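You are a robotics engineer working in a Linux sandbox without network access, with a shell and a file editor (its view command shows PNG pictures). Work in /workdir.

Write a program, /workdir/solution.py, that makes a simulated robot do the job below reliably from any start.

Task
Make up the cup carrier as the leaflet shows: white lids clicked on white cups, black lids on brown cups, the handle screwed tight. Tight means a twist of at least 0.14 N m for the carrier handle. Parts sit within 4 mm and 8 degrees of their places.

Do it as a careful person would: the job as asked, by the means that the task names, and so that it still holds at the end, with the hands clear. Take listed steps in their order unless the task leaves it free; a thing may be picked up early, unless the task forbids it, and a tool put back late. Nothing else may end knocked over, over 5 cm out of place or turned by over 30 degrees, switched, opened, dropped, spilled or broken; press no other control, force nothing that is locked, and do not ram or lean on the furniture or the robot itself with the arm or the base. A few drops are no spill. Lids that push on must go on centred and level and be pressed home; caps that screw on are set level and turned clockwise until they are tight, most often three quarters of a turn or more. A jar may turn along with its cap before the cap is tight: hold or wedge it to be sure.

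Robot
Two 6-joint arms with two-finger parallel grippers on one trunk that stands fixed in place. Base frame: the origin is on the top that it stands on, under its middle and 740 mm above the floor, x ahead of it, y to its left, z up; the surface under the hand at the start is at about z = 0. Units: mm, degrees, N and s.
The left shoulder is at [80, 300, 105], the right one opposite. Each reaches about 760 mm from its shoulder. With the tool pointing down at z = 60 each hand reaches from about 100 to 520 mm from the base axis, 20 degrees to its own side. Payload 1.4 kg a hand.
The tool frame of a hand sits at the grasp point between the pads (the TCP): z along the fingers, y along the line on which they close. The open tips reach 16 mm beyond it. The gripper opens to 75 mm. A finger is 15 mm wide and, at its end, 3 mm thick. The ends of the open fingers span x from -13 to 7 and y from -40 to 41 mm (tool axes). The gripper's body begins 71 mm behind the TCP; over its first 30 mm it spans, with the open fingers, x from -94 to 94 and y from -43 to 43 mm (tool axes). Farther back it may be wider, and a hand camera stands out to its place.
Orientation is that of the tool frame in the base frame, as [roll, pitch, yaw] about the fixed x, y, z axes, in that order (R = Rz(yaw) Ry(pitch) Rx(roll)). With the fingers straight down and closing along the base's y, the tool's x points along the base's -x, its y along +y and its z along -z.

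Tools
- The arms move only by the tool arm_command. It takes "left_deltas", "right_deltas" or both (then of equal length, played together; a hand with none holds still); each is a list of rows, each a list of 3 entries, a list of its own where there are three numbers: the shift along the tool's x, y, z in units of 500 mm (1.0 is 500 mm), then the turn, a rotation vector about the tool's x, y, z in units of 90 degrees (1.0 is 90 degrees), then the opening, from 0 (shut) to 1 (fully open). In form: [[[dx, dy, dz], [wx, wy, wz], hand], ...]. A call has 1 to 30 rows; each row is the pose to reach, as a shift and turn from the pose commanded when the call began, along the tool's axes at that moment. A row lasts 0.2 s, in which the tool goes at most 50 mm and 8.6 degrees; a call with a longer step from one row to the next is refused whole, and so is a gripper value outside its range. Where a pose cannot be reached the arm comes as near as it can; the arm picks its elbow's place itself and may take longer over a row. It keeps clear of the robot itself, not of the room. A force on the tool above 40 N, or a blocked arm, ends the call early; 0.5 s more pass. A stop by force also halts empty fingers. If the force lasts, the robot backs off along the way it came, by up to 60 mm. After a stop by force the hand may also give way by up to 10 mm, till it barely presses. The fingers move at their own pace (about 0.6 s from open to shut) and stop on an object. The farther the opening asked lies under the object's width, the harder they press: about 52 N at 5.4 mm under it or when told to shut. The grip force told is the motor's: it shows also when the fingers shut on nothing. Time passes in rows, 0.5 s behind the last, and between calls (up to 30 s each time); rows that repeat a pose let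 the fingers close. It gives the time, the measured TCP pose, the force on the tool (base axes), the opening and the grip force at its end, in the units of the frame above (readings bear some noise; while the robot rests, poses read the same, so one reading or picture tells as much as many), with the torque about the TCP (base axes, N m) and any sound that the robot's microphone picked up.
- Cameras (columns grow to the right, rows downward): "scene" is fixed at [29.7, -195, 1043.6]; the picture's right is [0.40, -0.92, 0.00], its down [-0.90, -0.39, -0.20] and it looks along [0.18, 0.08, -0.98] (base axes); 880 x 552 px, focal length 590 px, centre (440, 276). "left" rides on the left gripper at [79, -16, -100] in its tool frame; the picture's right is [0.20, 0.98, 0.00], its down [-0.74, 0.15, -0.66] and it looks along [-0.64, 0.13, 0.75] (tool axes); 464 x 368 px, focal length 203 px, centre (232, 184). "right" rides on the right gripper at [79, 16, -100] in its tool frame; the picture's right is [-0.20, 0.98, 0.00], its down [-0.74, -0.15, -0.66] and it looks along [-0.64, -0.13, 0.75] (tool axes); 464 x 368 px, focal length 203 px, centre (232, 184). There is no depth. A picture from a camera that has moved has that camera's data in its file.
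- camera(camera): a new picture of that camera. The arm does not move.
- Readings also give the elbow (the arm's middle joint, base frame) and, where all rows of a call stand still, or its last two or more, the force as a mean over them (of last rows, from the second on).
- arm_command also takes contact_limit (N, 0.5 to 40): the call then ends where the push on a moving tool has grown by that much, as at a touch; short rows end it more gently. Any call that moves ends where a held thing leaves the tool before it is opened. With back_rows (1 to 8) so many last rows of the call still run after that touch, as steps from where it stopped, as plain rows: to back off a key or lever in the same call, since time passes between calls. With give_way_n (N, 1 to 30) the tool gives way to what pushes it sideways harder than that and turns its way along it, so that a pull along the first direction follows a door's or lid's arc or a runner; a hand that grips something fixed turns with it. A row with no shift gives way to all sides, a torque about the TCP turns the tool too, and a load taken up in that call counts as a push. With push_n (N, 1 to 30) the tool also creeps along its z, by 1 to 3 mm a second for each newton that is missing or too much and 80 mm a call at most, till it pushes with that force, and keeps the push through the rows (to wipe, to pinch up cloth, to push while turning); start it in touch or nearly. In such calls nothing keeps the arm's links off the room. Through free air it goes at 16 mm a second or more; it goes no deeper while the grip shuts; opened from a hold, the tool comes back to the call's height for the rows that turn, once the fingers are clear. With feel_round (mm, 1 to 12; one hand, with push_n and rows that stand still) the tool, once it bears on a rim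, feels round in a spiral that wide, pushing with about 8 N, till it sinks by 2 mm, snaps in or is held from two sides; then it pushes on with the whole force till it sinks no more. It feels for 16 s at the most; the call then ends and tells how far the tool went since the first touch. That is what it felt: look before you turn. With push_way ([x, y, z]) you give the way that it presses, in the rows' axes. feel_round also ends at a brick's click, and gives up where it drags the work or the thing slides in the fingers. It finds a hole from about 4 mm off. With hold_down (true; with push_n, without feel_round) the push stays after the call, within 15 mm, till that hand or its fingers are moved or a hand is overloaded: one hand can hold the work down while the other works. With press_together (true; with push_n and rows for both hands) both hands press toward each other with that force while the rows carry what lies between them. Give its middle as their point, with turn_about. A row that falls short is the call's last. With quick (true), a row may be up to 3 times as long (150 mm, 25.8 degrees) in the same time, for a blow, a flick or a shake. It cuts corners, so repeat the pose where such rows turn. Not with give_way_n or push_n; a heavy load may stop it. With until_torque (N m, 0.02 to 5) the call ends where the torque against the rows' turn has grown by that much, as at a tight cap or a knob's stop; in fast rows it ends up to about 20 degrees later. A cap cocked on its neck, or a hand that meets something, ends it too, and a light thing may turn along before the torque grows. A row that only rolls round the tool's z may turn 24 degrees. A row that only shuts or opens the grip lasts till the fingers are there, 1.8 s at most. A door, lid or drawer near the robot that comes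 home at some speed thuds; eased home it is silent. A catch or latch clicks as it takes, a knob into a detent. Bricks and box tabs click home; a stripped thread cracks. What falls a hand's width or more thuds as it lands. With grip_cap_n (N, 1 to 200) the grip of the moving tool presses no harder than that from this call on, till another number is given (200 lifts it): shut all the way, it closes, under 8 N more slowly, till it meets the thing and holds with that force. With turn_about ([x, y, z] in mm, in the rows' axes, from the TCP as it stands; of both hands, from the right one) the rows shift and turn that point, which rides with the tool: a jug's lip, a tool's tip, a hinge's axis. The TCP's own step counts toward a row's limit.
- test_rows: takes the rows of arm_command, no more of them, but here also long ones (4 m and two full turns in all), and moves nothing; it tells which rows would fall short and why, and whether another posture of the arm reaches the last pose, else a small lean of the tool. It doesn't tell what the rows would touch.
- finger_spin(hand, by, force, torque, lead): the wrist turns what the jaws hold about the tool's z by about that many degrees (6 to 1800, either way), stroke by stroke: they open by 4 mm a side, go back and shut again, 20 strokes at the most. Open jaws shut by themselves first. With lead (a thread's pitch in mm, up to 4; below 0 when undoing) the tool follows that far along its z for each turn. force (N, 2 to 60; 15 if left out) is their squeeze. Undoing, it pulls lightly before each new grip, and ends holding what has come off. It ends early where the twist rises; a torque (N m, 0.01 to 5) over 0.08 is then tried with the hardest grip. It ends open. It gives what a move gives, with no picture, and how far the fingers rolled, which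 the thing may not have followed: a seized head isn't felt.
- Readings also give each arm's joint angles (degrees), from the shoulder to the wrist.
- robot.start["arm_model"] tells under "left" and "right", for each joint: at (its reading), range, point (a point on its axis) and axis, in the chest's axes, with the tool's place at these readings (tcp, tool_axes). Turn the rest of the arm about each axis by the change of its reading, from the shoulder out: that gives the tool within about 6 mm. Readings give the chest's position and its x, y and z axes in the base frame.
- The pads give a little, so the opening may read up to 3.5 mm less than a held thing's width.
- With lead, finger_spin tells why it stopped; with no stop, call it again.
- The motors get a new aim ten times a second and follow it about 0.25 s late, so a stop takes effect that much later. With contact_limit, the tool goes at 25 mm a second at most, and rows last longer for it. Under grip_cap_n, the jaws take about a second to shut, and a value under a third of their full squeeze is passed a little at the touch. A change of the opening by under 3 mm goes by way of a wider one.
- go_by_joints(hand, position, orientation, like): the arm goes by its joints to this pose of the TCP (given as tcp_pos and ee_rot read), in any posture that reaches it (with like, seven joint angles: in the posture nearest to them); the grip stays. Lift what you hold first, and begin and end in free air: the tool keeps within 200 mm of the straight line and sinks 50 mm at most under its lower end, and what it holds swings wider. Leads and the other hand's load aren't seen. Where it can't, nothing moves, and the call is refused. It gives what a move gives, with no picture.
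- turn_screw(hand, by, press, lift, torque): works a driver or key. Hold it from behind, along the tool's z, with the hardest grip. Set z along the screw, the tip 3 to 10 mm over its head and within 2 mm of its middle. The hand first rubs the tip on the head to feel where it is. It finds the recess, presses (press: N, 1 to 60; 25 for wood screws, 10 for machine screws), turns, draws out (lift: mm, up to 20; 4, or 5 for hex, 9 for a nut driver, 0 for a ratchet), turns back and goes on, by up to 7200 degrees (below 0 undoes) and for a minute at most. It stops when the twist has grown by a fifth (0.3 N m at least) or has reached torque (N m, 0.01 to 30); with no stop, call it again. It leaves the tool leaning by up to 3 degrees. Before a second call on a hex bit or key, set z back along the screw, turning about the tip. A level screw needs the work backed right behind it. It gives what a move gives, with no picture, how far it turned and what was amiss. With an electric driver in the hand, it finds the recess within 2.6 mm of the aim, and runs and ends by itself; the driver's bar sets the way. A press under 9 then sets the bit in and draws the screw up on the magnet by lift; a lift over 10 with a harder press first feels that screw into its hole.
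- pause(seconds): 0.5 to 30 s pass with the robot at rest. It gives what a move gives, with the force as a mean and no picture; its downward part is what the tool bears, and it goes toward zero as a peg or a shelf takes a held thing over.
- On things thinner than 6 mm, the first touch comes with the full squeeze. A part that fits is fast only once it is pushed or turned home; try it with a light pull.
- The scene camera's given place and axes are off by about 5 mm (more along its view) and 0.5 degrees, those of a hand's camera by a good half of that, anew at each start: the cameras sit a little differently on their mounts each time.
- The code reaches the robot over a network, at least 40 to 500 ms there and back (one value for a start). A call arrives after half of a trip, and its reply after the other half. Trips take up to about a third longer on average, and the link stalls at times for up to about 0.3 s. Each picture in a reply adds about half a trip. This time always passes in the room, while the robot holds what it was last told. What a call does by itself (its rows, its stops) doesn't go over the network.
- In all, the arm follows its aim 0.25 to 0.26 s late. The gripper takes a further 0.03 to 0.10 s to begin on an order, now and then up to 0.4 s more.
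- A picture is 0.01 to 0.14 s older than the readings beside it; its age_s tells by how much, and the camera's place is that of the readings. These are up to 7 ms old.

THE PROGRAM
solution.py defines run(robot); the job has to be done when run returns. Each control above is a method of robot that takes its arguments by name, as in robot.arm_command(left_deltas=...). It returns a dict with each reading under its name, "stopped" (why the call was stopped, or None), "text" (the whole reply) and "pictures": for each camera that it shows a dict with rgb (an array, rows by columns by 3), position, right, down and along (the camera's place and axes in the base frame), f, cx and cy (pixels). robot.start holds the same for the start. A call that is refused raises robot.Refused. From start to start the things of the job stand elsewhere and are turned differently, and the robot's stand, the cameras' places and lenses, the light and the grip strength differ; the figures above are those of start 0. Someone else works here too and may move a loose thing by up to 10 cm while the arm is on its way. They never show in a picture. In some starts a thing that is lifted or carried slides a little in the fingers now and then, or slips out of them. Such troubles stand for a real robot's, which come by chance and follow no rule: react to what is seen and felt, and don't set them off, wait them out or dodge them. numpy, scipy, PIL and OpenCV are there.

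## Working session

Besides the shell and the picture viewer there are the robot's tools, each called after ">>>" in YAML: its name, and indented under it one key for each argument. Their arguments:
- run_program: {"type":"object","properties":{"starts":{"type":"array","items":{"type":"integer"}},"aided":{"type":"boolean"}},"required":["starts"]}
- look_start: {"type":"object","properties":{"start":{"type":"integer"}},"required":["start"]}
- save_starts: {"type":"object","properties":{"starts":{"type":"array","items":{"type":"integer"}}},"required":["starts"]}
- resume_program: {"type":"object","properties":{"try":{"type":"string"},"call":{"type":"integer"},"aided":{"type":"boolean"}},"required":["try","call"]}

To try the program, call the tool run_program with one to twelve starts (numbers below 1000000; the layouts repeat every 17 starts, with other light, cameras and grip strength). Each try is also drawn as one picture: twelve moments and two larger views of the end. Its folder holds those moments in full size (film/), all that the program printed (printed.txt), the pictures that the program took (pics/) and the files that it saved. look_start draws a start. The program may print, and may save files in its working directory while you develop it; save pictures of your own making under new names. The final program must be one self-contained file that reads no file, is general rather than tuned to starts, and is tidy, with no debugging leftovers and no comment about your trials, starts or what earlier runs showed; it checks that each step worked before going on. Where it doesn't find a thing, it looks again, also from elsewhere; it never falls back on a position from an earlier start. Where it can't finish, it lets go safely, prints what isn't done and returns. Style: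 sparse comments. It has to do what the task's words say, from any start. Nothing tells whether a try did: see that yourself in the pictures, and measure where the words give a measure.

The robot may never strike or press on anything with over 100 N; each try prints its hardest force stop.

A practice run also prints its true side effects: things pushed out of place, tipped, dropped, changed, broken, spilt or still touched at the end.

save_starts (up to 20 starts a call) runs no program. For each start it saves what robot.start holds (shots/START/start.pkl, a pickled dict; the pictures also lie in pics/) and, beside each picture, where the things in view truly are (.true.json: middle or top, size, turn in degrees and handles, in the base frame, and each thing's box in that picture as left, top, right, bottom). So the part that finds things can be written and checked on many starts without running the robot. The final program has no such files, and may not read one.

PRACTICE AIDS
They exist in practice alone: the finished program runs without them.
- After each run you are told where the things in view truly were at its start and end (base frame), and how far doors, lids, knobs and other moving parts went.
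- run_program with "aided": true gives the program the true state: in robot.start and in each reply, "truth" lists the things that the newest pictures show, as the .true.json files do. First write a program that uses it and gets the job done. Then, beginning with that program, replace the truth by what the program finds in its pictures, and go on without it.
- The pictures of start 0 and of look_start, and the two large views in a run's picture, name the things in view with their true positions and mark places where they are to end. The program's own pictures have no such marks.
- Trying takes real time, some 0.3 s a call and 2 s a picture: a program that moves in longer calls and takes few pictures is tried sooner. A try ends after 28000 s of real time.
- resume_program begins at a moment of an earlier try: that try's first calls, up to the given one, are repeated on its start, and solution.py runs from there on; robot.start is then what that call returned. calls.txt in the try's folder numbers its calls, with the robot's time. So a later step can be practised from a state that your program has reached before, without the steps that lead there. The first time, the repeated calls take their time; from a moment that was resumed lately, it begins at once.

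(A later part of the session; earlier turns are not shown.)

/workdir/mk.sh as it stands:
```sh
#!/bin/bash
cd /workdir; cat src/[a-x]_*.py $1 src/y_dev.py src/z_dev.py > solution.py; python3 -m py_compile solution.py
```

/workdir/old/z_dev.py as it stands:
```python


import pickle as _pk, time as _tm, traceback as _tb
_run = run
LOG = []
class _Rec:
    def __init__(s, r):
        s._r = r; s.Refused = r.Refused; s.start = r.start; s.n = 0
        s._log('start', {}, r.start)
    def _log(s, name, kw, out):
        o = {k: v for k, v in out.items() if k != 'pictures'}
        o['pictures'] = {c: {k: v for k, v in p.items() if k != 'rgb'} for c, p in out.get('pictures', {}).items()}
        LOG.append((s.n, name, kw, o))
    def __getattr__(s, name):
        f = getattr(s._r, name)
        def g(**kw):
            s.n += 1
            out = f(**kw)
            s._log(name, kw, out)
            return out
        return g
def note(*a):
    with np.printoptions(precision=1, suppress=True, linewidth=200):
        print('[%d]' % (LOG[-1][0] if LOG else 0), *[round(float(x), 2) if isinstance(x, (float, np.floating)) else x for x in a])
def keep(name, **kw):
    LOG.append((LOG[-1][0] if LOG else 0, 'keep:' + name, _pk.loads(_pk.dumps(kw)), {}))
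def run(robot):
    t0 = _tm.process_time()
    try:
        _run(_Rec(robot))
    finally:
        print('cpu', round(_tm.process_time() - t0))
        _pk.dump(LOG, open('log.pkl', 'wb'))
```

```bash
cd /workdir; cat src/d_world.py src/e_scene.py
```

```text
# ---------------------------------------------------------------- where things are

FAR_OFF = (40, 40, 0.15, 0.15, 0.15, 25)
RIGID = (0, 0, 0, 0, 0, 0)
# How far a thing may have got since it was last seen, from the likeliest to the least likely.
STANDING = [RIGID, (2.5, 2.5, 0, 0, 0, 4), (10, 10, 0, 0, 0, 8)]
LYING = [RIGID, (3, 3, 1, 3, 3, 4), (10, 10, 3, 5, 5, 8)]
FITTED = [(0.05, 0.05, 0, 0, 0, 0), (1.5, 1.5, 1.5, 3, 3, 3)]
HELD = [(0.2, 0.1, 0.2, 0.2, 0.5, 0.2), (2.5, 0.5, 2.5, 3, 6, 3), (6, 0.5, 6, 8, 15, 6)]


class Thing:
    """A pose with its uncertainty, in the room or relative to what holds it."""

    def __init__(self, shape, local, parent=None):
        self.shape, self.state, self.parent = shape, local, parent
        self.span = None
        self.brownness = 0.0
        self.verdict, self.credit = "hidden", 0

    @property
    def pose(self):
        return self.state if self.parent is None else self.parent.pose @ self.state

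    @property
    def at(self):
        return self.pose[:3, 3]

    @property
    def middle(self):
        return apply(self.pose, self.shape.middle)

    @property
    def lean(self):
        return angle_between(self.pose[:3, 2], UP)

    @property
    def freedom(self):
        if self.parent is None:
            return LYING if 3 < self.lean < 177 else STANDING
        return FITTED if isinstance(self.parent, Thing) else HELD

    @property
    def dent(self):
        """A paper cup goes oval between the fingers."""
        if self.shape is not CUP or self.freedom is not HELD:
            return np.eye(4)
        across = self.state[1, :3]
        return pose(np.eye(3) - max(0, 1 - self.parent.gap / CUP_WIDTH) * np.outer(across, across))

    def distance(self, points):
        return self.shape.distance(apply(inv(self.pose), points))

    def pivot(self, state):
        return np.zeros(3) if self.freedom is HELD else apply(state, self.shape.middle * (self.freedom is LYING))

    def set(self, state, change):
        self.state = shifted(about(self.pivot(state), turned(change[3:])) @ state, change[:3])

    def sway(self):
        frame = np.eye(4) if self.parent is None else self.parent.pose
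        own = [(self.span, twists(frame[:3, :3], apply(frame, self.pivot(self.state))))] if self.span else []
        return own if self.parent is None else own + self.parent.sway()


class Belief:
    """A Kalman filter over the arms' errors, the cameras and the things together."""

    def __init__(self):
        self.nodes = []
        self.cov = np.zeros((0, 0))

    def add(self, node, spread):
        node.span = slice(len(self.cov), len(self.cov) + len(spread))
        self.cov = linalg.block_diag(self.cov, np.diag(np.square(spread)))
        self.nodes.append(node)
        return node

    def loosen(self, node, spread, keep=1.0):
        k = np.arange(node.span.start, node.span.stop)[-len(spread):]
        self.cov[k] *= keep
        self.cov[:, k] *= keep
        self.cov[k, k] += np.square(spread)

    def save(self):
        return self.cov.copy(), {node: node.state for node in self.nodes}

    def restore(self, saved, view):
        self.cov = saved[0].copy()
        self.update(saved[1], np.zeros(len(self.cov)), view)

    def update(self, states, change, view):
        for node, state in states.items():
            if node.state is not state or change[node.span].any():
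                node.set(state, change[node.span])
        view.pose = view.eye.pose

    def fit(self, view, thing, visible, spreads, least=0.55, reach=40):
        """Takes in the best fit of a thing's outline to a picture; the more freedom it took, the better it must be."""
        before = kept = self.save()
        for rank, spread in enumerate(spreads):
            if any(spread):
                self.loosen(thing, spread)
            quality = self.pull(view, thing, visible, reach) - 0.1 * rank
            if quality > least:
                least, kept = quality, self.save()
            self.restore(before, view)
            if least > 0.78 - 0.1 * rank:
                break
        self.restore(kept, view)
        return kept is not before

    def pull(self, view, thing, visible, reach):
        """Draws a thing's outline onto the edges in a picture; returns how well they then agree."""
        states, change = self.save()[1], np.zeros(len(self.cov))
        for step, width in enumerate((np.clip(3.5 * self.doubt(view, thing), 1, reach), 6, 4, 3, 2, 2)):
            points, normals, colours = visible()
            if len(points) < 12:
                return 0.0
            world = apply(thing.pose, points)
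            uv = view.project(world)
            if step == 0:
                offsets, weights = normals @ view.match(uv, normals, colours, width)[0], np.full(len(uv), 0.1)
            else:
                offsets, strength = view.edges(uv, normals, colours, width)
                weights = ramp(strength, 0.08, 0.35)
            rows = view.slopes(world, normals)
            relative = self.relative(view, thing)
            spread = self.cov @ relative.T
            prior = linalg.block_diag(relative @ spread, 0.25 ** 2)
            aim = offsets + rows @ relative @ change
            rows = np.c_[rows, np.ones(len(rows))]
            weights = weights / (thing.shape.noise ** 2 * max(1.0, len(uv) / 30))
            miss = offsets * (step > 0)
            for scale in (1.0, 0.5, 0.25):
                weighted = rows.T * weights / (1 + (miss / (scale * width)) ** 2) ** 2
                gain = np.linalg.solve(np.eye(7) + weighted @ rows @ prior, weighted)
                miss = aim - rows @ prior @ gain @ aim
            strain = (gain @ aim)[:6]
            change = spread @ strain
            self.update(states, change, view)
        self.cov -= spread @ (gain @ rows)[:6, :6] @ spread.T
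        self.cov = (self.cov + self.cov.T) / 2
        agreed = ramp(strength, 0.08, 0.25) * (np.abs(offsets) < 1.0)
        # A stretch with no edge anywhere near says little, least of all on mirroring steel.
        telling = np.maximum(ramp(view.edges(uv, normals, colours, 7)[1], 0.08, 0.25), np.where(colours == "steel", 0.2, 0.5))
        note("    fit", thing.shape.name, len(points), agreed.mean(), agreed.sum() / telling.sum(), strain @ prior[:6, :6] @ strain) if VERBOSE else None  # dev
        return agreed.sum() / telling.sum() * (strain @ prior[:6, :6] @ strain < 30)

    def relative(self, view, thing):
        out = np.zeros((6, len(self.cov)))
        for sign, parts in ((1, thing.sway()), (-1, view.eye.sway())):
            for span, block in parts:
                out[:, span] += sign * block
        return out

    def doubt(self, view, thing):
        """How far off, in pixels, the thing may be from where it is expected."""
        rows = view.slopes(np.array([thing.middle] * 2), np.eye(2)) @ self.relative(view, thing)
        return np.sqrt(max(np.linalg.eigvalsh(rows @ self.cov @ rows.T)[-1], 0))


class HandEye:
    """A hand's camera at one posture."""

    def __init__(self, chain, q):
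        self.chain, self.q = chain, q

    @property
    def pose(self):
        return self.chain.tool(self.q) @ self.chain.links[6]

    def sway(self):
        return [(self.chain.span, self.chain.sway(self.q, True))]


WANTED = {CARRIER: 1, CUP: 4, WHITE_LID: 2, BLACK_LID: 2, HANDLE: 1, BLOCK: 1}
# For a patch of each colour: the shapes it may be, the leans at which they rest, and the headings to try.
GUESSES = {
    "black": [(BLACK_LID, 0, [0]), (BLACK_LID, 180, [0])],
    "white": [(WHITE_LID, 0, [0]), (WHITE_LID, 180, [0]), (CUP, 0, [0]), (CUP, 180, [0]), (CUP, 82, range(0, 360, 20))],
    "brown": [(CUP, 0, [0]), (CUP, 180, [0]), (CUP, 82, range(0, 360, 20)), (BLOCK, 0, range(0, 90, 15)),
              (HANDLE, 0, range(0, 180, 12)), (HANDLE, 88, range(0, 360, 12))]}


def resting(shape, lean, yaw):
    R = rot("z", yaw) @ rot("x", lean)
    return pose(R, -(shape.points @ R[2]).min() * UP)


def search(view, probes, spots, yaws):
    """The level pose at which probes (points, colour) best meet their colours, and how well."""
    def scores(xy, yaw):
        total = 1.0
        for points, colour in probes:
            uv = view.project(points @ rot("z", yaw).T + np.c_[xy, 0 * xy[:, 0]][:, None])
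            shown = view.shows(uv)
            total = total * (sample(view.maps[colour], uv) * shown).sum(1) / (shown.sum(1) * 0.8 + len(points) * 0.2)
        return total ** (1 / len(probes))

    for step in (4.0, 1.5, 0.0):
        table = np.array([scores(spots, yaw) for yaw in yaws])
        i, j = np.unravel_index(table.argmax(), table.shape)
        best = pose(rot("z", yaws[i]), [*spots[j], 0])
        spots = spots[j] + step * np.mgrid[-4:5, -4:5].reshape(2, -1).T
        yaws = yaws[i] + step / 2 * np.arange(-3, 4)
    return best, table.max()


def grid(step):
    return np.mgrid[-100:900:step, -800:800:step].reshape(2, -1).T.astype(float)


class World:
    def __init__(self, robot):
        self.robot = robot
        self.belief = Belief()
        self.arms = {side: Arm(self, side) for side in ("left", "right")}
        self.fixed = [Thing(MAST, pose())] + [Thing(ARM_FOOT, pose(p=a.chain.foot)) for a in self.arms.values()]
        self.things = []
        self.table = None
        self.searching = True
        self.greens = dict.fromkeys(("scene", "left", "right"), np.array([115, 140, 115], np.float32))
        given = View(robot.start["pictures"].get("scene") or robot.camera(camera="scene")["pictures"]["scene"],
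                     self.greens["scene"]).given
        self.scene_eye = self.belief.add(Thing(EYE, given), (5, 5, 8, 0.5, 0.5, 0.5))

    def all(self, shape):
        return [t for t in self.things if t.shape is shape]

    def add(self, shape, T, spread=FAR_OFF):
        self.things.append(self.belief.add(Thing(shape, T), spread))
        return self.things[-1]

    def put(self, thing, T, parent, spread):
        thing.state, thing.parent = (T if parent is None else inv(parent.pose) @ T), parent
        self.belief.loosen(thing, spread, keep=0.0)

    def forget(self, thing):
        note("  forget", thing.shape.name, thing.at)  # dev
        self.things = [t for t in self.things if thing not in (t, t.parent)]

    def unknown_height(self):
        """How high something may stand that has not been found yet."""
        return max((shape.points[:, 2].max() for shape in self.lacking() if shape is not BLOCK), default=0) * self.searching

    def inside_table(self, xy):
        """Distance from the table's edge, positive on it."""
        return -(xy @ self.table.equations[:, :2].T + self.table.equations[:, 2]).max(-1)

    def picture(self, camera):
        view = View(self.robot.camera(camera=camera)["pictures"][camera], self.greens[camera])
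        self.greens[camera] = view.table
        own = self.arms.get(camera)
        view.eye = HandEye(own.chain, own.q + own.play) if own else self.scene_eye
        view.pose = view.eye.pose
        for arm in self.arms.values():
            if arm is own:
                for part in both_fingers(FINGER_TIP, arm.gap) + both_fingers(FINGER_ROOT, arm.gap) + [PALM]:
                    view.paint(view.clear, apply(arm.pose, part), 0)
            else:
                for ball in np.vstack(arm.balls(arm.q, arm.gap)[:3]):
                    view.paint(view.clear, ball[:3] + (ball[3] + 12) * COMPASS, 0)
        view.clear = cv2.erode(view.clear, np.ones((7, 7), np.uint8))
        return view

    def unhidden(self, view, thing, points):
        world, eye = apply(thing.pose, points), view.pose[:3, 3]
        shown = view.shows(view.project(world))
        rays = unit(world - eye)
        for other in self.things + self.fixed:
            if other is thing or not shown.any():
                continue
            back = inv(other.pose)
            touching = other is thing.parent or other.parent is thing
            for solid in other.shape.solids:
                to_middle = apply(other.pose, solid.middle) - eye
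                near = shown & (norm(np.cross(rays, to_middle)) < solid.radius + 3)
                if near.any():
                    shown[near] = ~solid.blocks(apply(back, eye), apply(back, world[near] - 2 * rays[near]),
                                                0.8 if touching else 2.0)
        return shown

    def visible(self, view, thing):
        """The part of a thing's outline that nothing hides, and its share of the whole."""
        points, normals, colours = view.outline(thing.shape, thing.pose @ thing.dent)
        points = apply(thing.dent, points)
        shown = self.unhidden(view, thing, points)
        return points[shown], normals[shown], colours[shown], shown.sum() / max(len(shown), 1)

    def look(self, camera, first=(), only=False):
        view = self.picture(camera)
        arm = self.arms.get(camera)
        if arm and not arm.calibrated and arm.gap > OPEN - 2:
            self.see_fingers(view, arm)
        self.take_in(view, first, only)
        return view

    def take_in(self, view, first=(), only=False):
        """Fits the known things to a picture; each gets a verdict: seen, hidden, missed or gone."""
        rest = sorted(self.things, key=lambda t: (t.shape is not CARRIER, norm(t.middle - view.pose[:3, 3])))
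        for thing in dict.fromkeys(list(first) + ([] if only else rest)):
            thing.verdict = self.refit(view, thing)
            thing.credit = min(2, thing.credit + {"seen": 2, "hidden": 0, "missed": -1, "gone": -3}[thing.verdict])
        draw(self, view)  # dev

    def refit(self, view, thing):
        points, _, _, share = self.visible(view, thing)
        if share < (0.15 if thing.shape is CARRIER else 0.3) or len(points) < 20:
            return "hidden"
        spreads = thing.freedom if share > 0.4 or len(points) > 100 else thing.freedom[:1]
        if self.belief.fit(view, thing, lambda: self.visible(view, thing)[:3], spreads):
            if thing.shape is CUP:
                self.read_colour(view, thing)
            return "seen"
        inner = view.project(apply(thing.pose, 0.7 * thing.shape.middle + 0.3 * points))
        bare = sample(view.maps["table"], inner) * view.shows(inner)
        return "hidden" if share < 0.5 else "gone" if bare.mean() > 0.7 else "missed"

    def see_fingers(self, view, arm):
        """Finds from the open fingertips how the camera sits on the hand."""
        for points in both_fingers(FINGER_TIP, OPEN):
            finger = Thing(Shape("finger", [Solid(points, "black")], (0, 0, 0)), pose(), arm)

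            def tip():
                parts = view.outline(finger.shape, finger.pose)
                return [part[parts[0][:, 2] > -12] for part in parts]

            self.belief.fit(view, finger, tip, [RIGID], 0.72)

    def read_colour(self, view, cup):
        eye = apply(inv(cup.pose), view.pose[:3, 3])
        wall = apply(cup.dent, lathe((21.5, 22), (23, 35), (24, 44)))
        facing = (unit(unit(wall * [1, 1, 0]) - 0.15 * UP) * unit(eye - wall)).sum(1) > 0.2
        brown = sample(view.maps["brown"], view.project(apply(cup.pose, wall)))[facing & self.unhidden(view, cup, wall)]
        cup.brownness += (2 * brown - 1).sum() * view.f / norm(eye) / len(wall)

    def colour(self, thing):
        """A cup whose side has hardly been seen has the colour that the others leave over."""
        if thing.shape is not CUP:
            return thing.shape.solids[0].colour
        others = sum(np.tanh(5 * cup.brownness) for cup in self.all(CUP) if cup is not thing)
        return "tan" if thing.brownness > 0.05 * others else "white"

    def find_room(self, view):
        """Finds the table's outline, the leaflet and the wall behind it."""
        green = cv2.morphologyEx((view.maps["table"] > 0.7).astype(np.uint8), cv2.MORPH_OPEN, np.ones((9, 9), np.uint8))
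        spots = view.on_plane(np.argwhere(green[::3, ::3])[:, ::-1] * 3.0, 0)[:, :2]
        self.table = ConvexHull(spots[norm(spots) < 1300])
        sheet = np.array([[1, 0, 0], [0, 0.5, 0.866]])
        across = np.linspace(-200, 200, 17)
        probes = [
            (np.array([(x, s) for x in across for s in (7, 285)] + [(x, s) for x in (-203, 203) for s in (40, 80, 130)])
             @ sheet, "white"),
            (np.array([(x, -12, 0) for x in across] + [(x, y, 0) for x in (-225, 225) for y in (0, 8, 16)]), "table"),
            (np.array([(-155, 193), (-185, 178), (-135, 168), (-175, 212), (-120, 210), (50, 45), (20, 52), (80, 55),
                       (151, 65), (151, 100), (151, 30), (115, 65), (188, 65)]) @ sheet, "brown")]
        spots = grid(12)
        T, score = search(view, probes, spots[(self.inside_table(spots) > 60) & (np.abs(spots[:, 1]) < 400)
                                              & (spots[:, 0] > 200)], np.arange(-180.0, 1, 5))
        note("leaflet", apply(T, [0, 96.5, 0]), heading(T[:, 0]), score)  # dev
        if score < 0.5:
            return False
        corners = np.c_[self.table.points, np.zeros(len(self.table.points))][self.table.vertices]
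        sides = np.roll(corners, 1, 0) - corners
        R = rot("z", max(heading(T[:, 0]) + np.arange(-13, 14), key=lambda yaw: norm(sides) @ np.exp(
            -(wrap(heading(sides.T) - yaw, 90) / 3) ** 2)))
        self.fixed.append(Thing(LEAFLET, T))
        balls = np.vstack([np.vstack(arm.balls(arm.q, arm.gap)) for arm in self.arms.values()])
        free = np.r_[np.vstack([corners, apply(T, LEAFLET.points)]) @ R[:, 1], balls @ [*R[:, 1], 1]]
        self.fixed.append(Thing(WALL, pose(R, free.max() * R[:, 1])))
        return True

    def find_carrier(self, view):
        rings = [np.vstack([circle(28.5, CARRIER_TOP, 12) + at for at, c in WELLS if c == colour])
                 for colour in ("white", "tan")]
        deck = np.array([(x, y, CARRIER_TOP) for x in (-76, -41, 0, 41, 76) for y in (-76, -41, 0, 41, 76)
                         if abs(x) != abs(y) or abs(x) == 76])
        old = self.all(CARRIER)
        loaded = any(t.parent in old for t in self.things)
        probes = [(deck, "brown"), (deck[np.abs(deck).max(1) == 76] * [1.2, 1.2, 1], "table"), (rings[0], "white")]
        spots = grid(7)
        uv = view.project(np.c_[spots, np.full(len(spots), CARRIER_TOP)])
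        spots = spots[(sample(cv2.blur(view.maps["brown"], (41, 41)), uv) > 0.25) & (self.inside_table(spots) > 60)
                      & ((uv > 0) & (uv < view.size)).all(1)]
        if not len(spots):
            return False
        T, score = search(view, probes + [(rings[1], "tan")] * (not loaded), spots, np.arange(0.0, 180, 7.5))
        note("carrier", T[:3, 3], heading(T[:, 0]), score)  # dev
        if score < 0.5:
            return False
        carrier = old[0] if old else self.add(CARRIER, T)
        before = self.belief.save()
        self.put(carrier, T if T[:3, 0] @ carrier.pose[:3, 0] > 0 else T @ pose(rot("z", 180)), None, FAR_OFF)
        if self.belief.fit(view, carrier, lambda: self.visible(view, carrier)[:3], [RIGID], reach=6):
            carrier.credit = 2
            return True
        self.belief.restore(before, view)
        if not old:
            self.things.remove(carrier)
        return False

    def patches(self, view):
        """Middles and colours of patches over the table that no known thing explains."""
        free = view.clear.copy()
        for thing in self.things + self.fixed:
            for solid in thing.shape.solids:
                view.paint(free, apply(thing.pose, solid.points[::1 + len(solid.points) // 48]), 0)
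        free = cv2.erode(free, np.ones((5, 5), np.uint8))
        spots = view.on_plane(np.mgrid[:view.size[0], :view.size[1]].T.astype(float), 20)
        depth = apply(inv(view.pose), spots)[..., 2]
        patch = (view.maps["thing"] * free > 0.5) & (depth < 3.2 * view.f)
        patch[patch] = self.inside_table(spots[patch][:, :2]) > 10
        width = ndimage.distance_transform_edt(np.pad(patch, 1))[1:-1, 1:-1]
        width *= width * depth / view.f > 6
        for _ in range(16):
            y, x = np.unravel_index(width.argmax(), width.shape)
            radius = width[y, x]
            if radius < 2.5:
                return
            cv2.circle(width, (int(x), int(y)), int(max(1.6 * radius, 22 * view.f / depth[y, x])), 0, -1)
            ring = [x, y] + circle(0.7 * radius, n=12)[:, :2]
            yield np.array([x, y], float), [c for c in GUESSES if sample(view.maps[c], ring).mean() > 0.25]

    def support(self, view, thing, play):
        """How well a picture bears out a thing within so many mm, and how much that picture counts."""
        points, normals, colours, share = self.visible(view, thing)
        steel = colours == "steel"
        if share < 0.4 or (~steel).sum() < 14:
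            return 0.0, 0.0
        uv = view.project(apply(thing.pose, points))
        shift, score = view.match(uv, normals, colours, max(2, play * view.f / norm(thing.middle - view.pose[:3, 3])))
        if steel.sum() > 8:
            strength = view.edges(uv[steel] + shift, normals[steel], colours[steel], 3)[1]
            score *= 0.6 + 0.4 * ramp(strength, 0.08, 0.2).mean()
        if thing.shape is CUP and apply(inv(thing.pose), view.pose[:3, 3])[2] > 100:
            mouth = view.project(apply(thing.pose, circle(15, CUP_HEIGHT, 8))) + shift
            score *= 1 - 0.5 * sample(view.maps["brown"], mouth).mean()
        return score, share * np.sqrt(len(uv))

    def discover(self, views, play=10):
        """Adds the things that these pictures show and that are not yet known."""
        known = len(self.things)
        for view in views:
            view.pose = view.eye.pose
        for least in (0.75, 0.55):
            for view in views:
                for uv, colours in self.patches(view) if self.lacking() else ():
                    rated = [(self.overall(views, guess, play) - 0.1 * (guess.shape not in self.lacking()), guess)
                             for guess in self.guesses(view, uv, colours)]
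                    score, found = max(rated, key=lambda r: r[0], default=(0, None))
                    if score > least and found.shape in self.lacking():
                        note("  found", [(g.shape.name, int(g.lean), round(float(s), 2)) for s, g in sorted(rated, key=lambda r: -r[0])[:2]], found.middle)  # dev
                        loose = found.shape is HANDLE and found.lean > 45
                        self.add(found.shape, found.pose, (8, 8, 8, 7, 7, 8) if loose else (6, 6, 0.15, 0.15, 0.15, 10))
        for view in views:
            view.pose = view.eye.pose
            self.take_in(view, self.things[known:], only=True)

    def lacking(self):
        return [shape for shape, count in WANTED.items() if len(self.all(shape)) < count]

    def overall(self, views, thing, play):
        scores, weights = np.array([self.support(view, thing, play) for view in views]).T
        return (scores @ weights + 0.5) / (weights.sum() + 1) - 0.08 * (thing.lean > 45)

    def guesses(self, view, uv, colours):
        """For each way of resting, the thing that best explains a patch."""
        best = {}
        for shape, lean, yaws in (guess for colour in colours for guess in GUESSES[colour]):
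            tries = []
            for yaw in yaws:
                T, at = resting(shape, lean, yaw), uv
                for play in (16, 5):
                    middle = apply(T, shape.middle)
                    T = shifted(T, view.on_plane(at, middle[2]) - middle)
                    points, normals, kinds = view.outline(shape, T)
                    if len(points) < 12 or view.pose[2, 3] < middle[2] + 30:
                        break
                    shift, score = view.match(view.project(apply(T, points)), normals, kinds,
                                              min(16, play * view.f / norm(T[:3, 3] - view.pose[:3, 3])))
                    at = at + shift
                    if score < 0.35:
                        break
                else:
                    middle = apply(T, shape.middle)
                    tries.append((score, shifted(T, view.on_plane(at, middle[2]) - middle)))
            things = [Thing(shape, T) for _, T in sorted(tries, key=lambda t: -t[0])[:6 if shape is HANDLE else 1]]
            things = [t for t in things if self.has_room(t)]
            if things:
                best[shape, lean] = max(things, key=lambda t: self.support(view, t, 2)[0])
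        return list(best.values())

    def has_room(self, thing):
        return self.inside_table(thing.middle[:2]) > 10 and all(
            other.distance(thing.middle) > (8 if thing.shape is HANDLE or other.shape is HANDLE else 15)
            for other in self.things + self.fixed if other.shape is not WALL)
```

```bash
cd /workdir; cat src/f_arm.py src/g_plan.py src/y_dev.py src/z_dev.py; ./mk.sh
```

```text
# ---------------------------------------------------------------- moving

TABLE = "table"
OPEN = 75.0
BACKLASH = np.array([0.16, 0, 0, 0, 0.04, 0.04])
STIFFNESS = np.array([80.0, 80.0, 80.0, 10.0, 10.0, 10.0])


class Setback(Exception):
    """A step did not work out; the job takes stock and tries again."""


def line(a, b, step=2.5):
    return np.linspace(a, b, 2 + int(np.abs(b - a).max() / step))


class Arm:
    def __init__(self, world, side):
        self.world, self.side = world, side
        self.chain = Chain(side, world.robot.start["arm_model"][side])
        world.belief.add(self.chain, self.chain.spread)
        self.q = self.chain.angles(world.robot.start[side + "_joint angles"])
        self.play = np.zeros(6)
        self.read(world.robot.start)
        self.aim = self.q.copy()
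        self.opening = min(self.gap, OPEN)
        self.friction = np.array([0.22, 0.5, 0.45, 0.35, 0.4, 0.4])
        self.sag = np.zeros(6)
        self.push = 0.0
        self.heard = ""
        self.held = self.hold = None
        self.barred = []
        self.calibrated = self.adrift = False

    @property
    def pose(self):
        return self.chain.tool(self.q + self.play)

    def sway(self):
        return [(self.chain.span, self.chain.sway(self.q + self.play, False))]

    def read(self, reply):
        R = Rotation.from_euler("xyz", reply[self.side + "_ee_rot"], degrees=True).as_matrix()
        q = self.chain.angles(reply[self.side + "_joint angles"])
        finer = self.chain.solve(pose(R, reply[self.side + "_tcp_pos"]), False)
        q = finer if np.abs(finer - q).max() < 0.5 else q
        keep = np.exp(-np.abs(q - self.q).max() / 15)
        self.world.belief.loosen(self.chain, self.chain.slop * np.sqrt(1 - keep ** 2), keep)
        self.play = np.clip(self.play - (q - self.q), -BACKLASH, BACKLASH)
        self.q, self.reply = q, reply
        self.gap = reply[self.side + "_opening"]
        self.force = np.array(reply.get(self.side + "_mean force", reply[self.side + "_force"]))
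        self.torque = np.array(reply[self.side + "_torque"])

    def rows(self, aims):
        steps = inv(self.chain.tool(self.aim, False)) @ self.chain.tool(aims, False)
        return {self.side + "_deltas": [[(D[:3, 3] / 500).round(7).tolist(), (turn_of(D) / 90).round(7).tolist(),
                                         float(self.opening / OPEN)] for D in steps]}

    def allowed(self, tool):
        """Whether the robot will go to a pose that is close to its own body."""
        if min(norm((tool[:3, 3] - t.at)[:2]) for t in self.world.fixed if t.shape in (MAST, ARM_FOOT)) > 240:
            return True
        rows = self.rows(np.linspace(self.aim, self.chain.solve(shifted(tool, -6 * UP)), 8)[1:])
        try:
            return "no clear posture" not in self.world.robot.test_rows(**rows)["text"]
        except self.world.robot.Refused:
            return True

    def send(self, aims, **options):
        """Plays joint aims as rows; returns why the robot stopped early, if it did."""
        for first in range(0, len(aims), 28):
            some = np.array(aims[first:first + 28], float)
            reply = self.world.robot.arm_command(**self.rows(some), **options)
            self.read(reply)
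            self.aim = some[-1]
            self.heard += str(reply.get("heard") or "")
            extra(reply); keep('stiff', aim=self.aim, q=self.q, f=self.force, t=self.torque, sag=self.sag, fr=self.friction)  # dev
            if reply["stopped"] or any("out of reach" in key for key in reply):
                self.aim, self.adrift = self.q + self.sag, True
                if not reply["stopped"]:
                    self.barred.append(self.q + np.clip(some[-1] - self.q, -4, 4))
                return reply["stopped"] or "out of reach"
        return None

    def give(self, q, push):
        """How far the soft joints must be overdriven for the tool to push straight down."""
        frames = self.chain.frames(q)
        at = frames[-1][..., :3, 3]
        torques = [(F[..., :3, "xyz".index(a)] * np.cross(UP, at - F[..., :3, 3])).sum(-1) * push / 1000
                   for F, a in zip(frames, JOINT_AXES)]
        return np.degrees(np.stack(torques, -1) / STIFFNESS)

    def follow(self, path, speed=28.0, free=True, push=0.0, **options):
        """Goes along joint postures, easing in and out and leading each joint by its friction."""
        path = np.vstack([line(a, b, 1.0) for a, b in zip([self.q, *path], path)])
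        T = self.chain.tool(path, False)
        turn = np.degrees(norm(np.diff(T[:, :3, :3], axis=0).reshape(-1, 9)) / np.sqrt(2))
        run = np.r_[0, np.cumsum(np.maximum(norm(np.diff(T[:, :3, 3], axis=0)), 6 * turn) + 1e-6)]
        t = np.linspace(0, 1, 3 + int(1.3 * run[-1] / speed))
        at = run[-1] * (0.2 * t + 0.8 * (3 * t ** 2 - 2 * t ** 3))
        qs = np.array([np.interp(at, run, joint) for joint in path.T]).T
        lead = np.clip(np.diff(qs, axis=0) / 0.03, -1, 1)
        aims = qs[1:] + self.sag + lead * self.friction + self.give(qs[1:], self.push + t[1:] * (push - self.push))
        self.push = push
        aims = np.clip(aims, self.chain.low - [0, 0, 4, 0, 0, 0] + 0.1, self.chain.high - 0.1)
        stopped = self.send(np.vstack([line(self.aim, aims[0])[1:-1], aims, aims[-1], aims[-1]]), **options)
        if stopped and free:
            raise Setback(f"the {self.side} arm stopped: {stopped}")
        if free:
            miss = np.clip(path[-1] - self.q, -1, 1)
            self.sag = np.clip(self.sag + 0.35 * miss, -2, 2)
            self.friction = np.clip(self.friction + 0.15 * miss * lead[-1], 0.05, 1.5)
        return stopped

    def straight(self, goal, start=None):
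        """Postures along the straight way to a tool pose."""
        start = self.pose if start is None else start
        count = 2 + int(max(norm(goal[:3, 3] - start[:3, 3]) / 8, norm(turn_of(inv(start) @ goal)) / 4))
        return self.chain.solve(np.array([blend(start, goal, t) for t in np.linspace(0, 1, count)[1:]]))

    def glide(self, goal, speed=12.0, **options):
        path = self.straight(goal)
        if self.chain.slack(path).min() < -2:
            raise Setback(f"the {self.side} arm cannot reach that far")
        return self.follow(path - np.clip(self.play - (path - self.q), -BACKLASH, BACKLASH), speed, **options)

    def ease(self):
        self.follow([self.q], free=False)

    def rise(self, height):
        """Goes straight up as far as the wrist allows, and the rest of the way from the shoulder."""
        path = np.vstack([self.q, self.straight(shifted(self.pose, height * UP))])
        count = np.argmin(np.r_[True, self.chain.slack(path[1:]) > 0.5, False])
        rest = height * (len(path) - count) / (len(path) - 1) / norm(self.pose[:2, 3] - self.chain.foot[:2])
        self.follow([*path[1:count], path[count - 1] - [0, np.degrees(rest), 0, 0, 0, 0]], 12)

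    def off(self, goal, point):
        return apply(goal, point) - apply(self.pose, point)

    def settle(self, goal, point=(0, 0, 10), within=0.8):
        for _ in range(6):
            if norm(self.off(goal, point)) < within and norm(turn_of(inv(goal) @ self.pose)) < 1.2:
                return
            self.glide(goal)

    def grip(self, opening, force=200):
        self.opening = float(np.clip(opening, 0, OPEN))
        self.send([self.aim] * 2, grip_cap_n=force)
        for _ in range(4):
            before = self.gap
            if abs(self.gap - self.opening) < 1:
                return
            self.send([self.aim] * 2)
            if abs(self.gap - before) < 0.5:
                return

    def twist(self, count):
        """The torque about the vertical, as the mean of so many readings."""
        readings = [self.torque[2]]
        while len(readings) < count:
            self.send([self.aim])
            readings.append(self.torque[2])
        return np.mean(readings)

    def feels(self, width):
        return max(width - 12, 4) < self.gap < width + 5

    def balls(self, q, gap):
        """Balls that cover the fingers, the rest of the hand, the links, and what is held."""
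        frames = self.chain.frames(q)
        camera = CAMERA_BALLS * [1, self.chain.signs[0], 1, 1]
        links = np.concatenate([moved(frames[k], balls) for k, balls in LINK_BALLS.items()], -2)
        load = np.zeros((0, 4))
        if self.held:
            points = self.held.shape.points[::4]
            points = apply(self.held.state, np.vstack([points, np.outer(np.linspace(0, 1, 7), self.held.shape.middle)]))
            load = np.c_[points, np.ones(len(points))]
        return (moved(frames[-1], np.vstack(both_fingers(FINGER_BALLS, gap))),
                moved(frames[-1], np.vstack([PALM_BALLS, camera])), links, moved(frames[-1], load))

    def clearance(self, qs, gap=None, touching=()):
        """The least room around the arm at each posture; fingers and load may meet what is `touching`."""
        fingers, hand, links, load = self.balls(np.atleast_2d(qs), self.gap if gap is None else gap)
        balls = np.concatenate([hand + [0, 0, 0, 3], links[:, :-2] + [0, 0, 0, 6], fingers, load], 1)
        body = balls.shape[1] - fingers.shape[1] - load.shape[1]
        room = balls[..., 2] - balls[..., 3]
        room[:, body:body + fingers.shape[1]] -= self.world.unknown_height()
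        if TABLE in touching:
            room[:, body:] += 60 * (room[:, body:] > -0.3)
        if self.held:
            room[:, -1] = np.minimum(room[:, -1], self.world.inside_table(load[:, -1, :2]) / 3)
        room = np.minimum(room, 60)
        for thing in self.world.things + self.world.fixed:
            if thing is self.held:
                continue
            some = balls[:, :body] if thing in touching else balls
            p = apply(inv(thing.pose), some[..., :3])
            for solid in thing.shape.solids:
                near = np.nonzero(norm(p - solid.middle) - some[..., 3] < solid.radius + 60)
                spare = 6 if thing.shape in (LEAFLET, WALL, MAST) else 0
                room[near] = np.minimum(room[near], solid.distance(p[near]) - some[..., 3][near] - spare)
        other = next(arm for arm in self.world.arms.values() if arm is not self)
        theirs = np.vstack(other.balls(other.q, other.gap)[1:3])[None] + [0, 0, 0, 25]
        wrist = len(LINK_BALLS[3])
        pairs = ((balls[:, :body + 40:2], theirs), (np.concatenate([hand[:, -4:], fingers[:, ::5]], 1), links[:, wrist:]))
        gaps = [(norm(a[:, :, None, :3] - b[:, None, :, :3]) - a[:, :, None, 3] - b[:, None, :, 3]).min((1, 2))
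                for a, b in pairs]
        gaps += [3 * norm((np.atleast_2d(qs) - q) * [1, 1, 1, 1, 1, 0.3]) - 20 for q in self.barred]
        return np.min([room.min(1), *gaps], axis=0)

    def rate(self, tools, gap, touching=(), lift=0.0):
        """How easily the arm takes each tool pose and those above it; minus infinity if it can't."""
        slack, room = np.full((2, len(tools)), 99.0)
        for height in dict.fromkeys((lift, lift / 2, 0.0)):
            q = self.chain.solve(shifted(tools, height * UP))
            slack = np.minimum(slack, self.chain.slack(q) + 2 * (height > 0))
            fit = (slack > 3) & (room > 3)
            if fit.any():
                room[fit] = np.minimum(room[fit], self.clearance(q[fit], gap, touching))
        score = -40 / np.maximum(slack, 1) - 60 / np.maximum(room, 1) - (q[:, 4] / 40) ** 2 - (q[:, 5] / 70) ** 2
        return np.where((slack > 3) & (room > 3), score, -np.inf)

    def choose(self, tools, scores):
        """The index of the best of these poses that the robot allows; those that it doesn't are struck off."""
        while np.isfinite(scores.max()) and not self.allowed(tools[scores.argmax()]):
            scores[scores.argmax()] = -np.inf
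        return scores.argmax()

    def route(self, goal):
        """Postures by which to reach another one through free air, or None."""
        ends = np.array([self.q, goal])
        ends_room, ends_at = self.clearance(ends), self.chain.tool(ends)[:, :3, 3]
        rng = np.random.default_rng(0)

        def clear(a, b, margin):
            qs = line(a, b, 2.0)
            away = norm(self.chain.tool(qs)[:, None, :3, 3] - ends_at)
            return (self.clearance(qs) >= np.minimum(margin, (ends_room - 2 + 0.15 * away).min(1))).all()

        def raised(q, by, scatter=0.0):
            q = q + by * np.array([0, -1, -0.15, 0.4, 0, 0]) + scatter * rng.normal(size=6) * [1, 0.6, 0.8, 1, 1, 2]
            return np.clip(q, self.chain.low + 2, self.chain.high - 2)

        for margin in (28, 16, 8):
            options = [[]] + [[raised(q, by) for q in ends] for by in (6, 12, 20, 30, 45)]
            options += [[raised(q, rng.uniform(5, 45), 12) for q in ends] for _ in range(40)]
            for vias in options:
                path = [self.q, *vias, goal]
                if all(clear(a, b, margin) for a, b in zip(path, path[1:])):
                    return path[1:]
        return None

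    def travel(self, goal):
        path = self.route(goal)
        if path is None:
            raise Setback(f"the {self.side} arm finds no free way")
        for q in path:
            self.anchor()
            self.follow([q])

    def anchor(self):
        """After a stop the robot's own aim is unknown; a move to a stated pose makes it known again."""
        if self.adrift and self.clearance(self.q)[0] > 15 and self.chain.slack(self.q) > 1:
            T = self.chain.tool(self.q, False)
            try:
                reply = self.world.robot.go_by_joints(
                    hand=self.side, position=T[:3, 3].tolist(), like=self.reply[self.side + "_joint angles"],
                    orientation=Rotation.from_matrix(T[:3, :3]).as_euler("xyz", degrees=True).tolist())
            except self.world.robot.Refused as e:
                note("anchor refused", e)  # dev
                return
            self.aim, self.adrift = self.q, False
            self.read(reply)


# ---------------------------------------------------------------- choosing grasps

HOVER = 50.0
SPINS = pose(rot("z", np.arange(0.0, 360, 15)))
CUP_FORCE = 3
BAR_PAD = np.array([-1.0, 0, 4])


def leaning(azimuth, lean, pad, at):
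    """Tool poses that close level, lean towards an azimuth and have a point of the pads at a place."""
    R = rot("z", azimuth) @ rot("y", 180 - np.asarray(lean))
    return pose(R, at - R @ pad)


def over(tool, floor=1.2, gap=0.0):
    """A tool pose, raised as far as its fingertips need to stay over a floor."""
    return shifted(tool, max(0, floor - apply(tool, np.vstack(both_fingers(FINGER_TIP, gap)))[:, 2].min()) * UP)


class Grip:
    """A way to hold a thing: the tool's pose in its frame, which may be spun about its axis."""

    def __init__(self, tool, width, force, cost, spins=True):
        self.tool, self.width, self.force, self.cost, self.spins = tool, width, force, cost, spins
        self.opening = min(width + 24, OPEN)


def grips(shape, start):
    for lean in range(-90, 91, 5):
        cost = abs(lean - 10) / 10
        if shape is CUP:
            yield Grip(leaning(0, lean, (-1, 0, 2), 55.5 * UP), CUP_WIDTH, CUP_FORCE, cost)
        elif shape is HANDLE:
            yield Grip(leaning(0, lean, BAR_PAD, HANDLE.middle), 20, 200, cost)
            yield Grip(leaning(90, lean, (0, 0, 10.5), HANDLE.middle), 56, 200, cost + 2)
        elif abs(lean) < 50 or 0.1 < start[2, 2] < 0.9:
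            yield Grip(over(leaning(0, lean, (0, 0, 13), 4 * UP)), 60, 20, cost)
    # Further ways to hold what has fallen over, so as to shift or turn it: spots on its round parts.
    spots = {CUP: [(55.5 * UP, 2, CUP_WIDTH), (14 * UP, 2, 43)],
             HANDLE: [(z * UP, 2, 10) for z in (60, 76, 44, 24)] + [((x, 0, BAR_HEIGHT), 0, 20) for x in (-19, 19)]}
    for rank, (spot, axis, width) in enumerate(spots.get(shape, [(3 * UP, 2, 60)]) if start[2, 2] < 0.7 else ()):
        for lean, turn in itertools.product(range(-45, 56, 10), range(0, 360, 30 if start[2, 2] < -0.9 else 180)):
            pad = (-1, 0, 5) if shape is CUP else (0, 0, 12)
            tool = over(leaning(heading(start[:, axis]) + turn, lean, pad, apply(start, spot)))
            yield Grip(inv(start) @ tool, width, {CUP: CUP_FORCE, HANDLE: 200}.get(shape, 20),
                       9 + rank / 4 + abs(lean - 10) / 10, spins=False)


class Place:
    """Where a thing is to go: a spot on another thing, or a pose on the table."""

    def __init__(self, base, spot, lift=HOVER, turns=SPINS):
        self.base, self.spot, self.lift, self.turns = base, spot, lift, turns

    @property
    def at(self):
        return apply(self.base.pose, self.spot) if self.base else self.spot


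class Plan:
    """The best way for an arm to take a thing to a place, if there is one."""

    def __init__(self, arm, thing, place, start=None):
        self.arm, self.thing, self.place, self.score = arm, thing, place, -np.inf
        in_hand = arm.held is thing and start is None
        start = thing.pose if start is None else start
        spins = SPINS[::12]
        if thing.shape is not HANDLE:
            spins = pose(rot("z", heading(start[2]))) @ (SPINS if start[2, 2] > 0.9 else spins)
        for grip in [arm.hold] if in_hand else sorted(grips(thing.shape, start), key=lambda g: g.cost):
            if -grip.cost - 4 < self.score:
                break
            holds = inv(thing.state)[None] if in_hand else spins @ grip.tool if grip.spins else grip.tool[None]
            take = np.zeros(1) if in_hand else arm.rate(start @ holds, grip.opening, (thing, TABLE), HOVER)
            if take.max() - grip.cost <= self.score:
                continue
            goals = shifted(place.turns, place.at)
            gives = goals @ pose(rot("z", (thing.shape is not HANDLE) * (90 - heading(holds[0, :, 1])))) @ holds[0]
            give = arm.rate(gives, min(grip.width + 14, OPEN), (thing, TABLE, place.base), place.lift)
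            if thing.shape is HANDLE and place.base:
                give = np.minimum(give, np.roll(give, 2))
            if take.max() + give.max() - grip.cost <= self.score:
                continue
            i, j = 0 if in_hand else arm.choose(start @ holds, take), arm.choose(gives, give)
            if take[i] + give[j] - grip.cost > self.score:
                self.score, self.grip = take[i] + give[j] - grip.cost, grip
                self.hold, self.goal, self.facing = holds[i], goals[j], gives[j]

    def __bool__(self):
        return bool(np.isfinite(self.score))

    def tool(self, height):
        """The tool pose that has the thing, as it now lies in the hand, so far over its place."""
        held = self.thing.state
        tool = pose(aligning((self.facing @ held)[:3, 2], self.goal[:3, 2])) @ self.facing
        tool = shifted(tool, self.place.at + height * UP - (tool @ held)[:3, 3])
        return over(tool, CARRIER_TOP + 5 if self.place.base else 0, self.arm.gap)


def best_of(plans):
    return max(plans, key=lambda plan: plan.score, default=None)


VERBOSE = False
SAVE = True
def extra(reply):
    for k, v in reply.items():
        if k in ('t', 'text', 'truth', 'pictures') or k.startswith('chest') or 'allow a turn' in k: continue
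        if k.split('_', 1)[-1] in ('tcp_pos', 'ee_rot', 'force', 'mean force', 'torque', 'opening', 'grasp_force', 'joint angles', 'elbow'): continue
        if v: note('  !!', k, ':', v)
def overlay(world, view, k=2):
    im = cv2.resize(view.rgb.astype(np.uint8), None, fx=k, fy=k, interpolation=cv2.INTER_CUBIC)
    for t in world.things + getattr(view, 'also', []):
        pts = world.visible(view, t)[0]
        col = {'seen': (255, 0, 255), 'hidden': (0, 120, 255)}.get(t.verdict, (255, 0, 0))
        for u in view.project(apply(t.pose, pts))[::2]:
            x, y = np.round((u + .5) * k - 1).astype(int); im[y:y+2, x:x+2] = col
    return im
def draw(world, view):
    if SAVE:
        view.n = getattr(view, 'n', LOG[-1][0])
        cv2.imwrite('ov%04d.jpg' % view.n, overlay(world, view, 2 if view.size[0] < 500 else 1)[..., ::-1], [cv2.IMWRITE_JPEG_QUALITY, 92])
def truth(world, *things):
    tr = next((o['truth'] for _, n, _, o in LOG[::-1] if o.get('truth') and n == 'camera'), None)
    car = next((t for _, n, _, o in LOG[::-1] for t in (o.get('truth') or []) if t['name'] == 'cup carrier'), None)
    if not tr or not car: return
    off = np.r_[np.array(car['centre'][:2]) - world.all(CARRIER)[0].at[:2], 0]
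    for th in things:
        c = apply(th.pose, [0, 0, {'handle': 55, 'cup': 28.5, 'lid': 8.5}.get(th.shape.name, 10)]) + off
        t = min(tr, key=lambda x: norm(np.array(x['centre']) - c) + 999 * (th.shape.name not in x['name']))
        note('   truth', t['name'], t['centre'], 'mine-true', c - t['centre'], {k: v for k, v in t.items() if k not in ('name', 'centre', 'size', 'box', 'boxes')})
def snap(job, tag):
    names = {id(v): k for k, v in globals().items() if isinstance(v, Shape) or (isinstance(v, type) and v.__module__ == Shape.__module__)}
    names[id(job.world.robot)] = 'robot'
    class P(_pk.Pickler):
        def persistent_id(s, o): return names.get(id(o))
    if SAVE: P(open('%s%04d.pkl' % (tag, LOG[-1][0]), 'wb')).dump(job)


import pickle as _pk, time as _tm, traceback as _tb
_run = run
LOG = []
_OUT = open('notes.txt', 'w')
class _Rec:
    def __init__(s, r):
        s._r = r; s.Refused = r.Refused; s.start = r.start; s.n = 0
        s._log('start', {}, r.start)
    def _log(s, name, kw, out):
        o = {k: v for k, v in out.items() if k != 'pictures'}
        o['pictures'] = {c: {k: v for k, v in p.items() if k != 'rgb'} for c, p in out.get('pictures', {}).items()}
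        LOG.append((s.n, name, kw, o))
    def __getattr__(s, name):
        f = getattr(s._r, name)
        def g(**kw):
            s.n += 1
            out = f(**kw)
            s._log(name, kw, out)
            return out
        return g
def note(*a):
    with np.printoptions(precision=1, suppress=True, linewidth=200):
        print('[%d]' % (LOG[-1][0] if LOG else 0), *[round(float(x), 2) if isinstance(x, (float, np.floating)) else x for x in a], file=_OUT, flush=True)
def keep(name, **kw):
    LOG.append((LOG[-1][0] if LOG else 0, 'keep:' + name, _pk.loads(_pk.dumps(kw)), {}))
def run(robot):
    t0 = _tm.process_time()
    try:
        _run(_Rec(robot))
    finally:
        print('cpu', round(_tm.process_time() - t0))
        _pk.dump(LOG, open('log.pkl', 'wb'))
```

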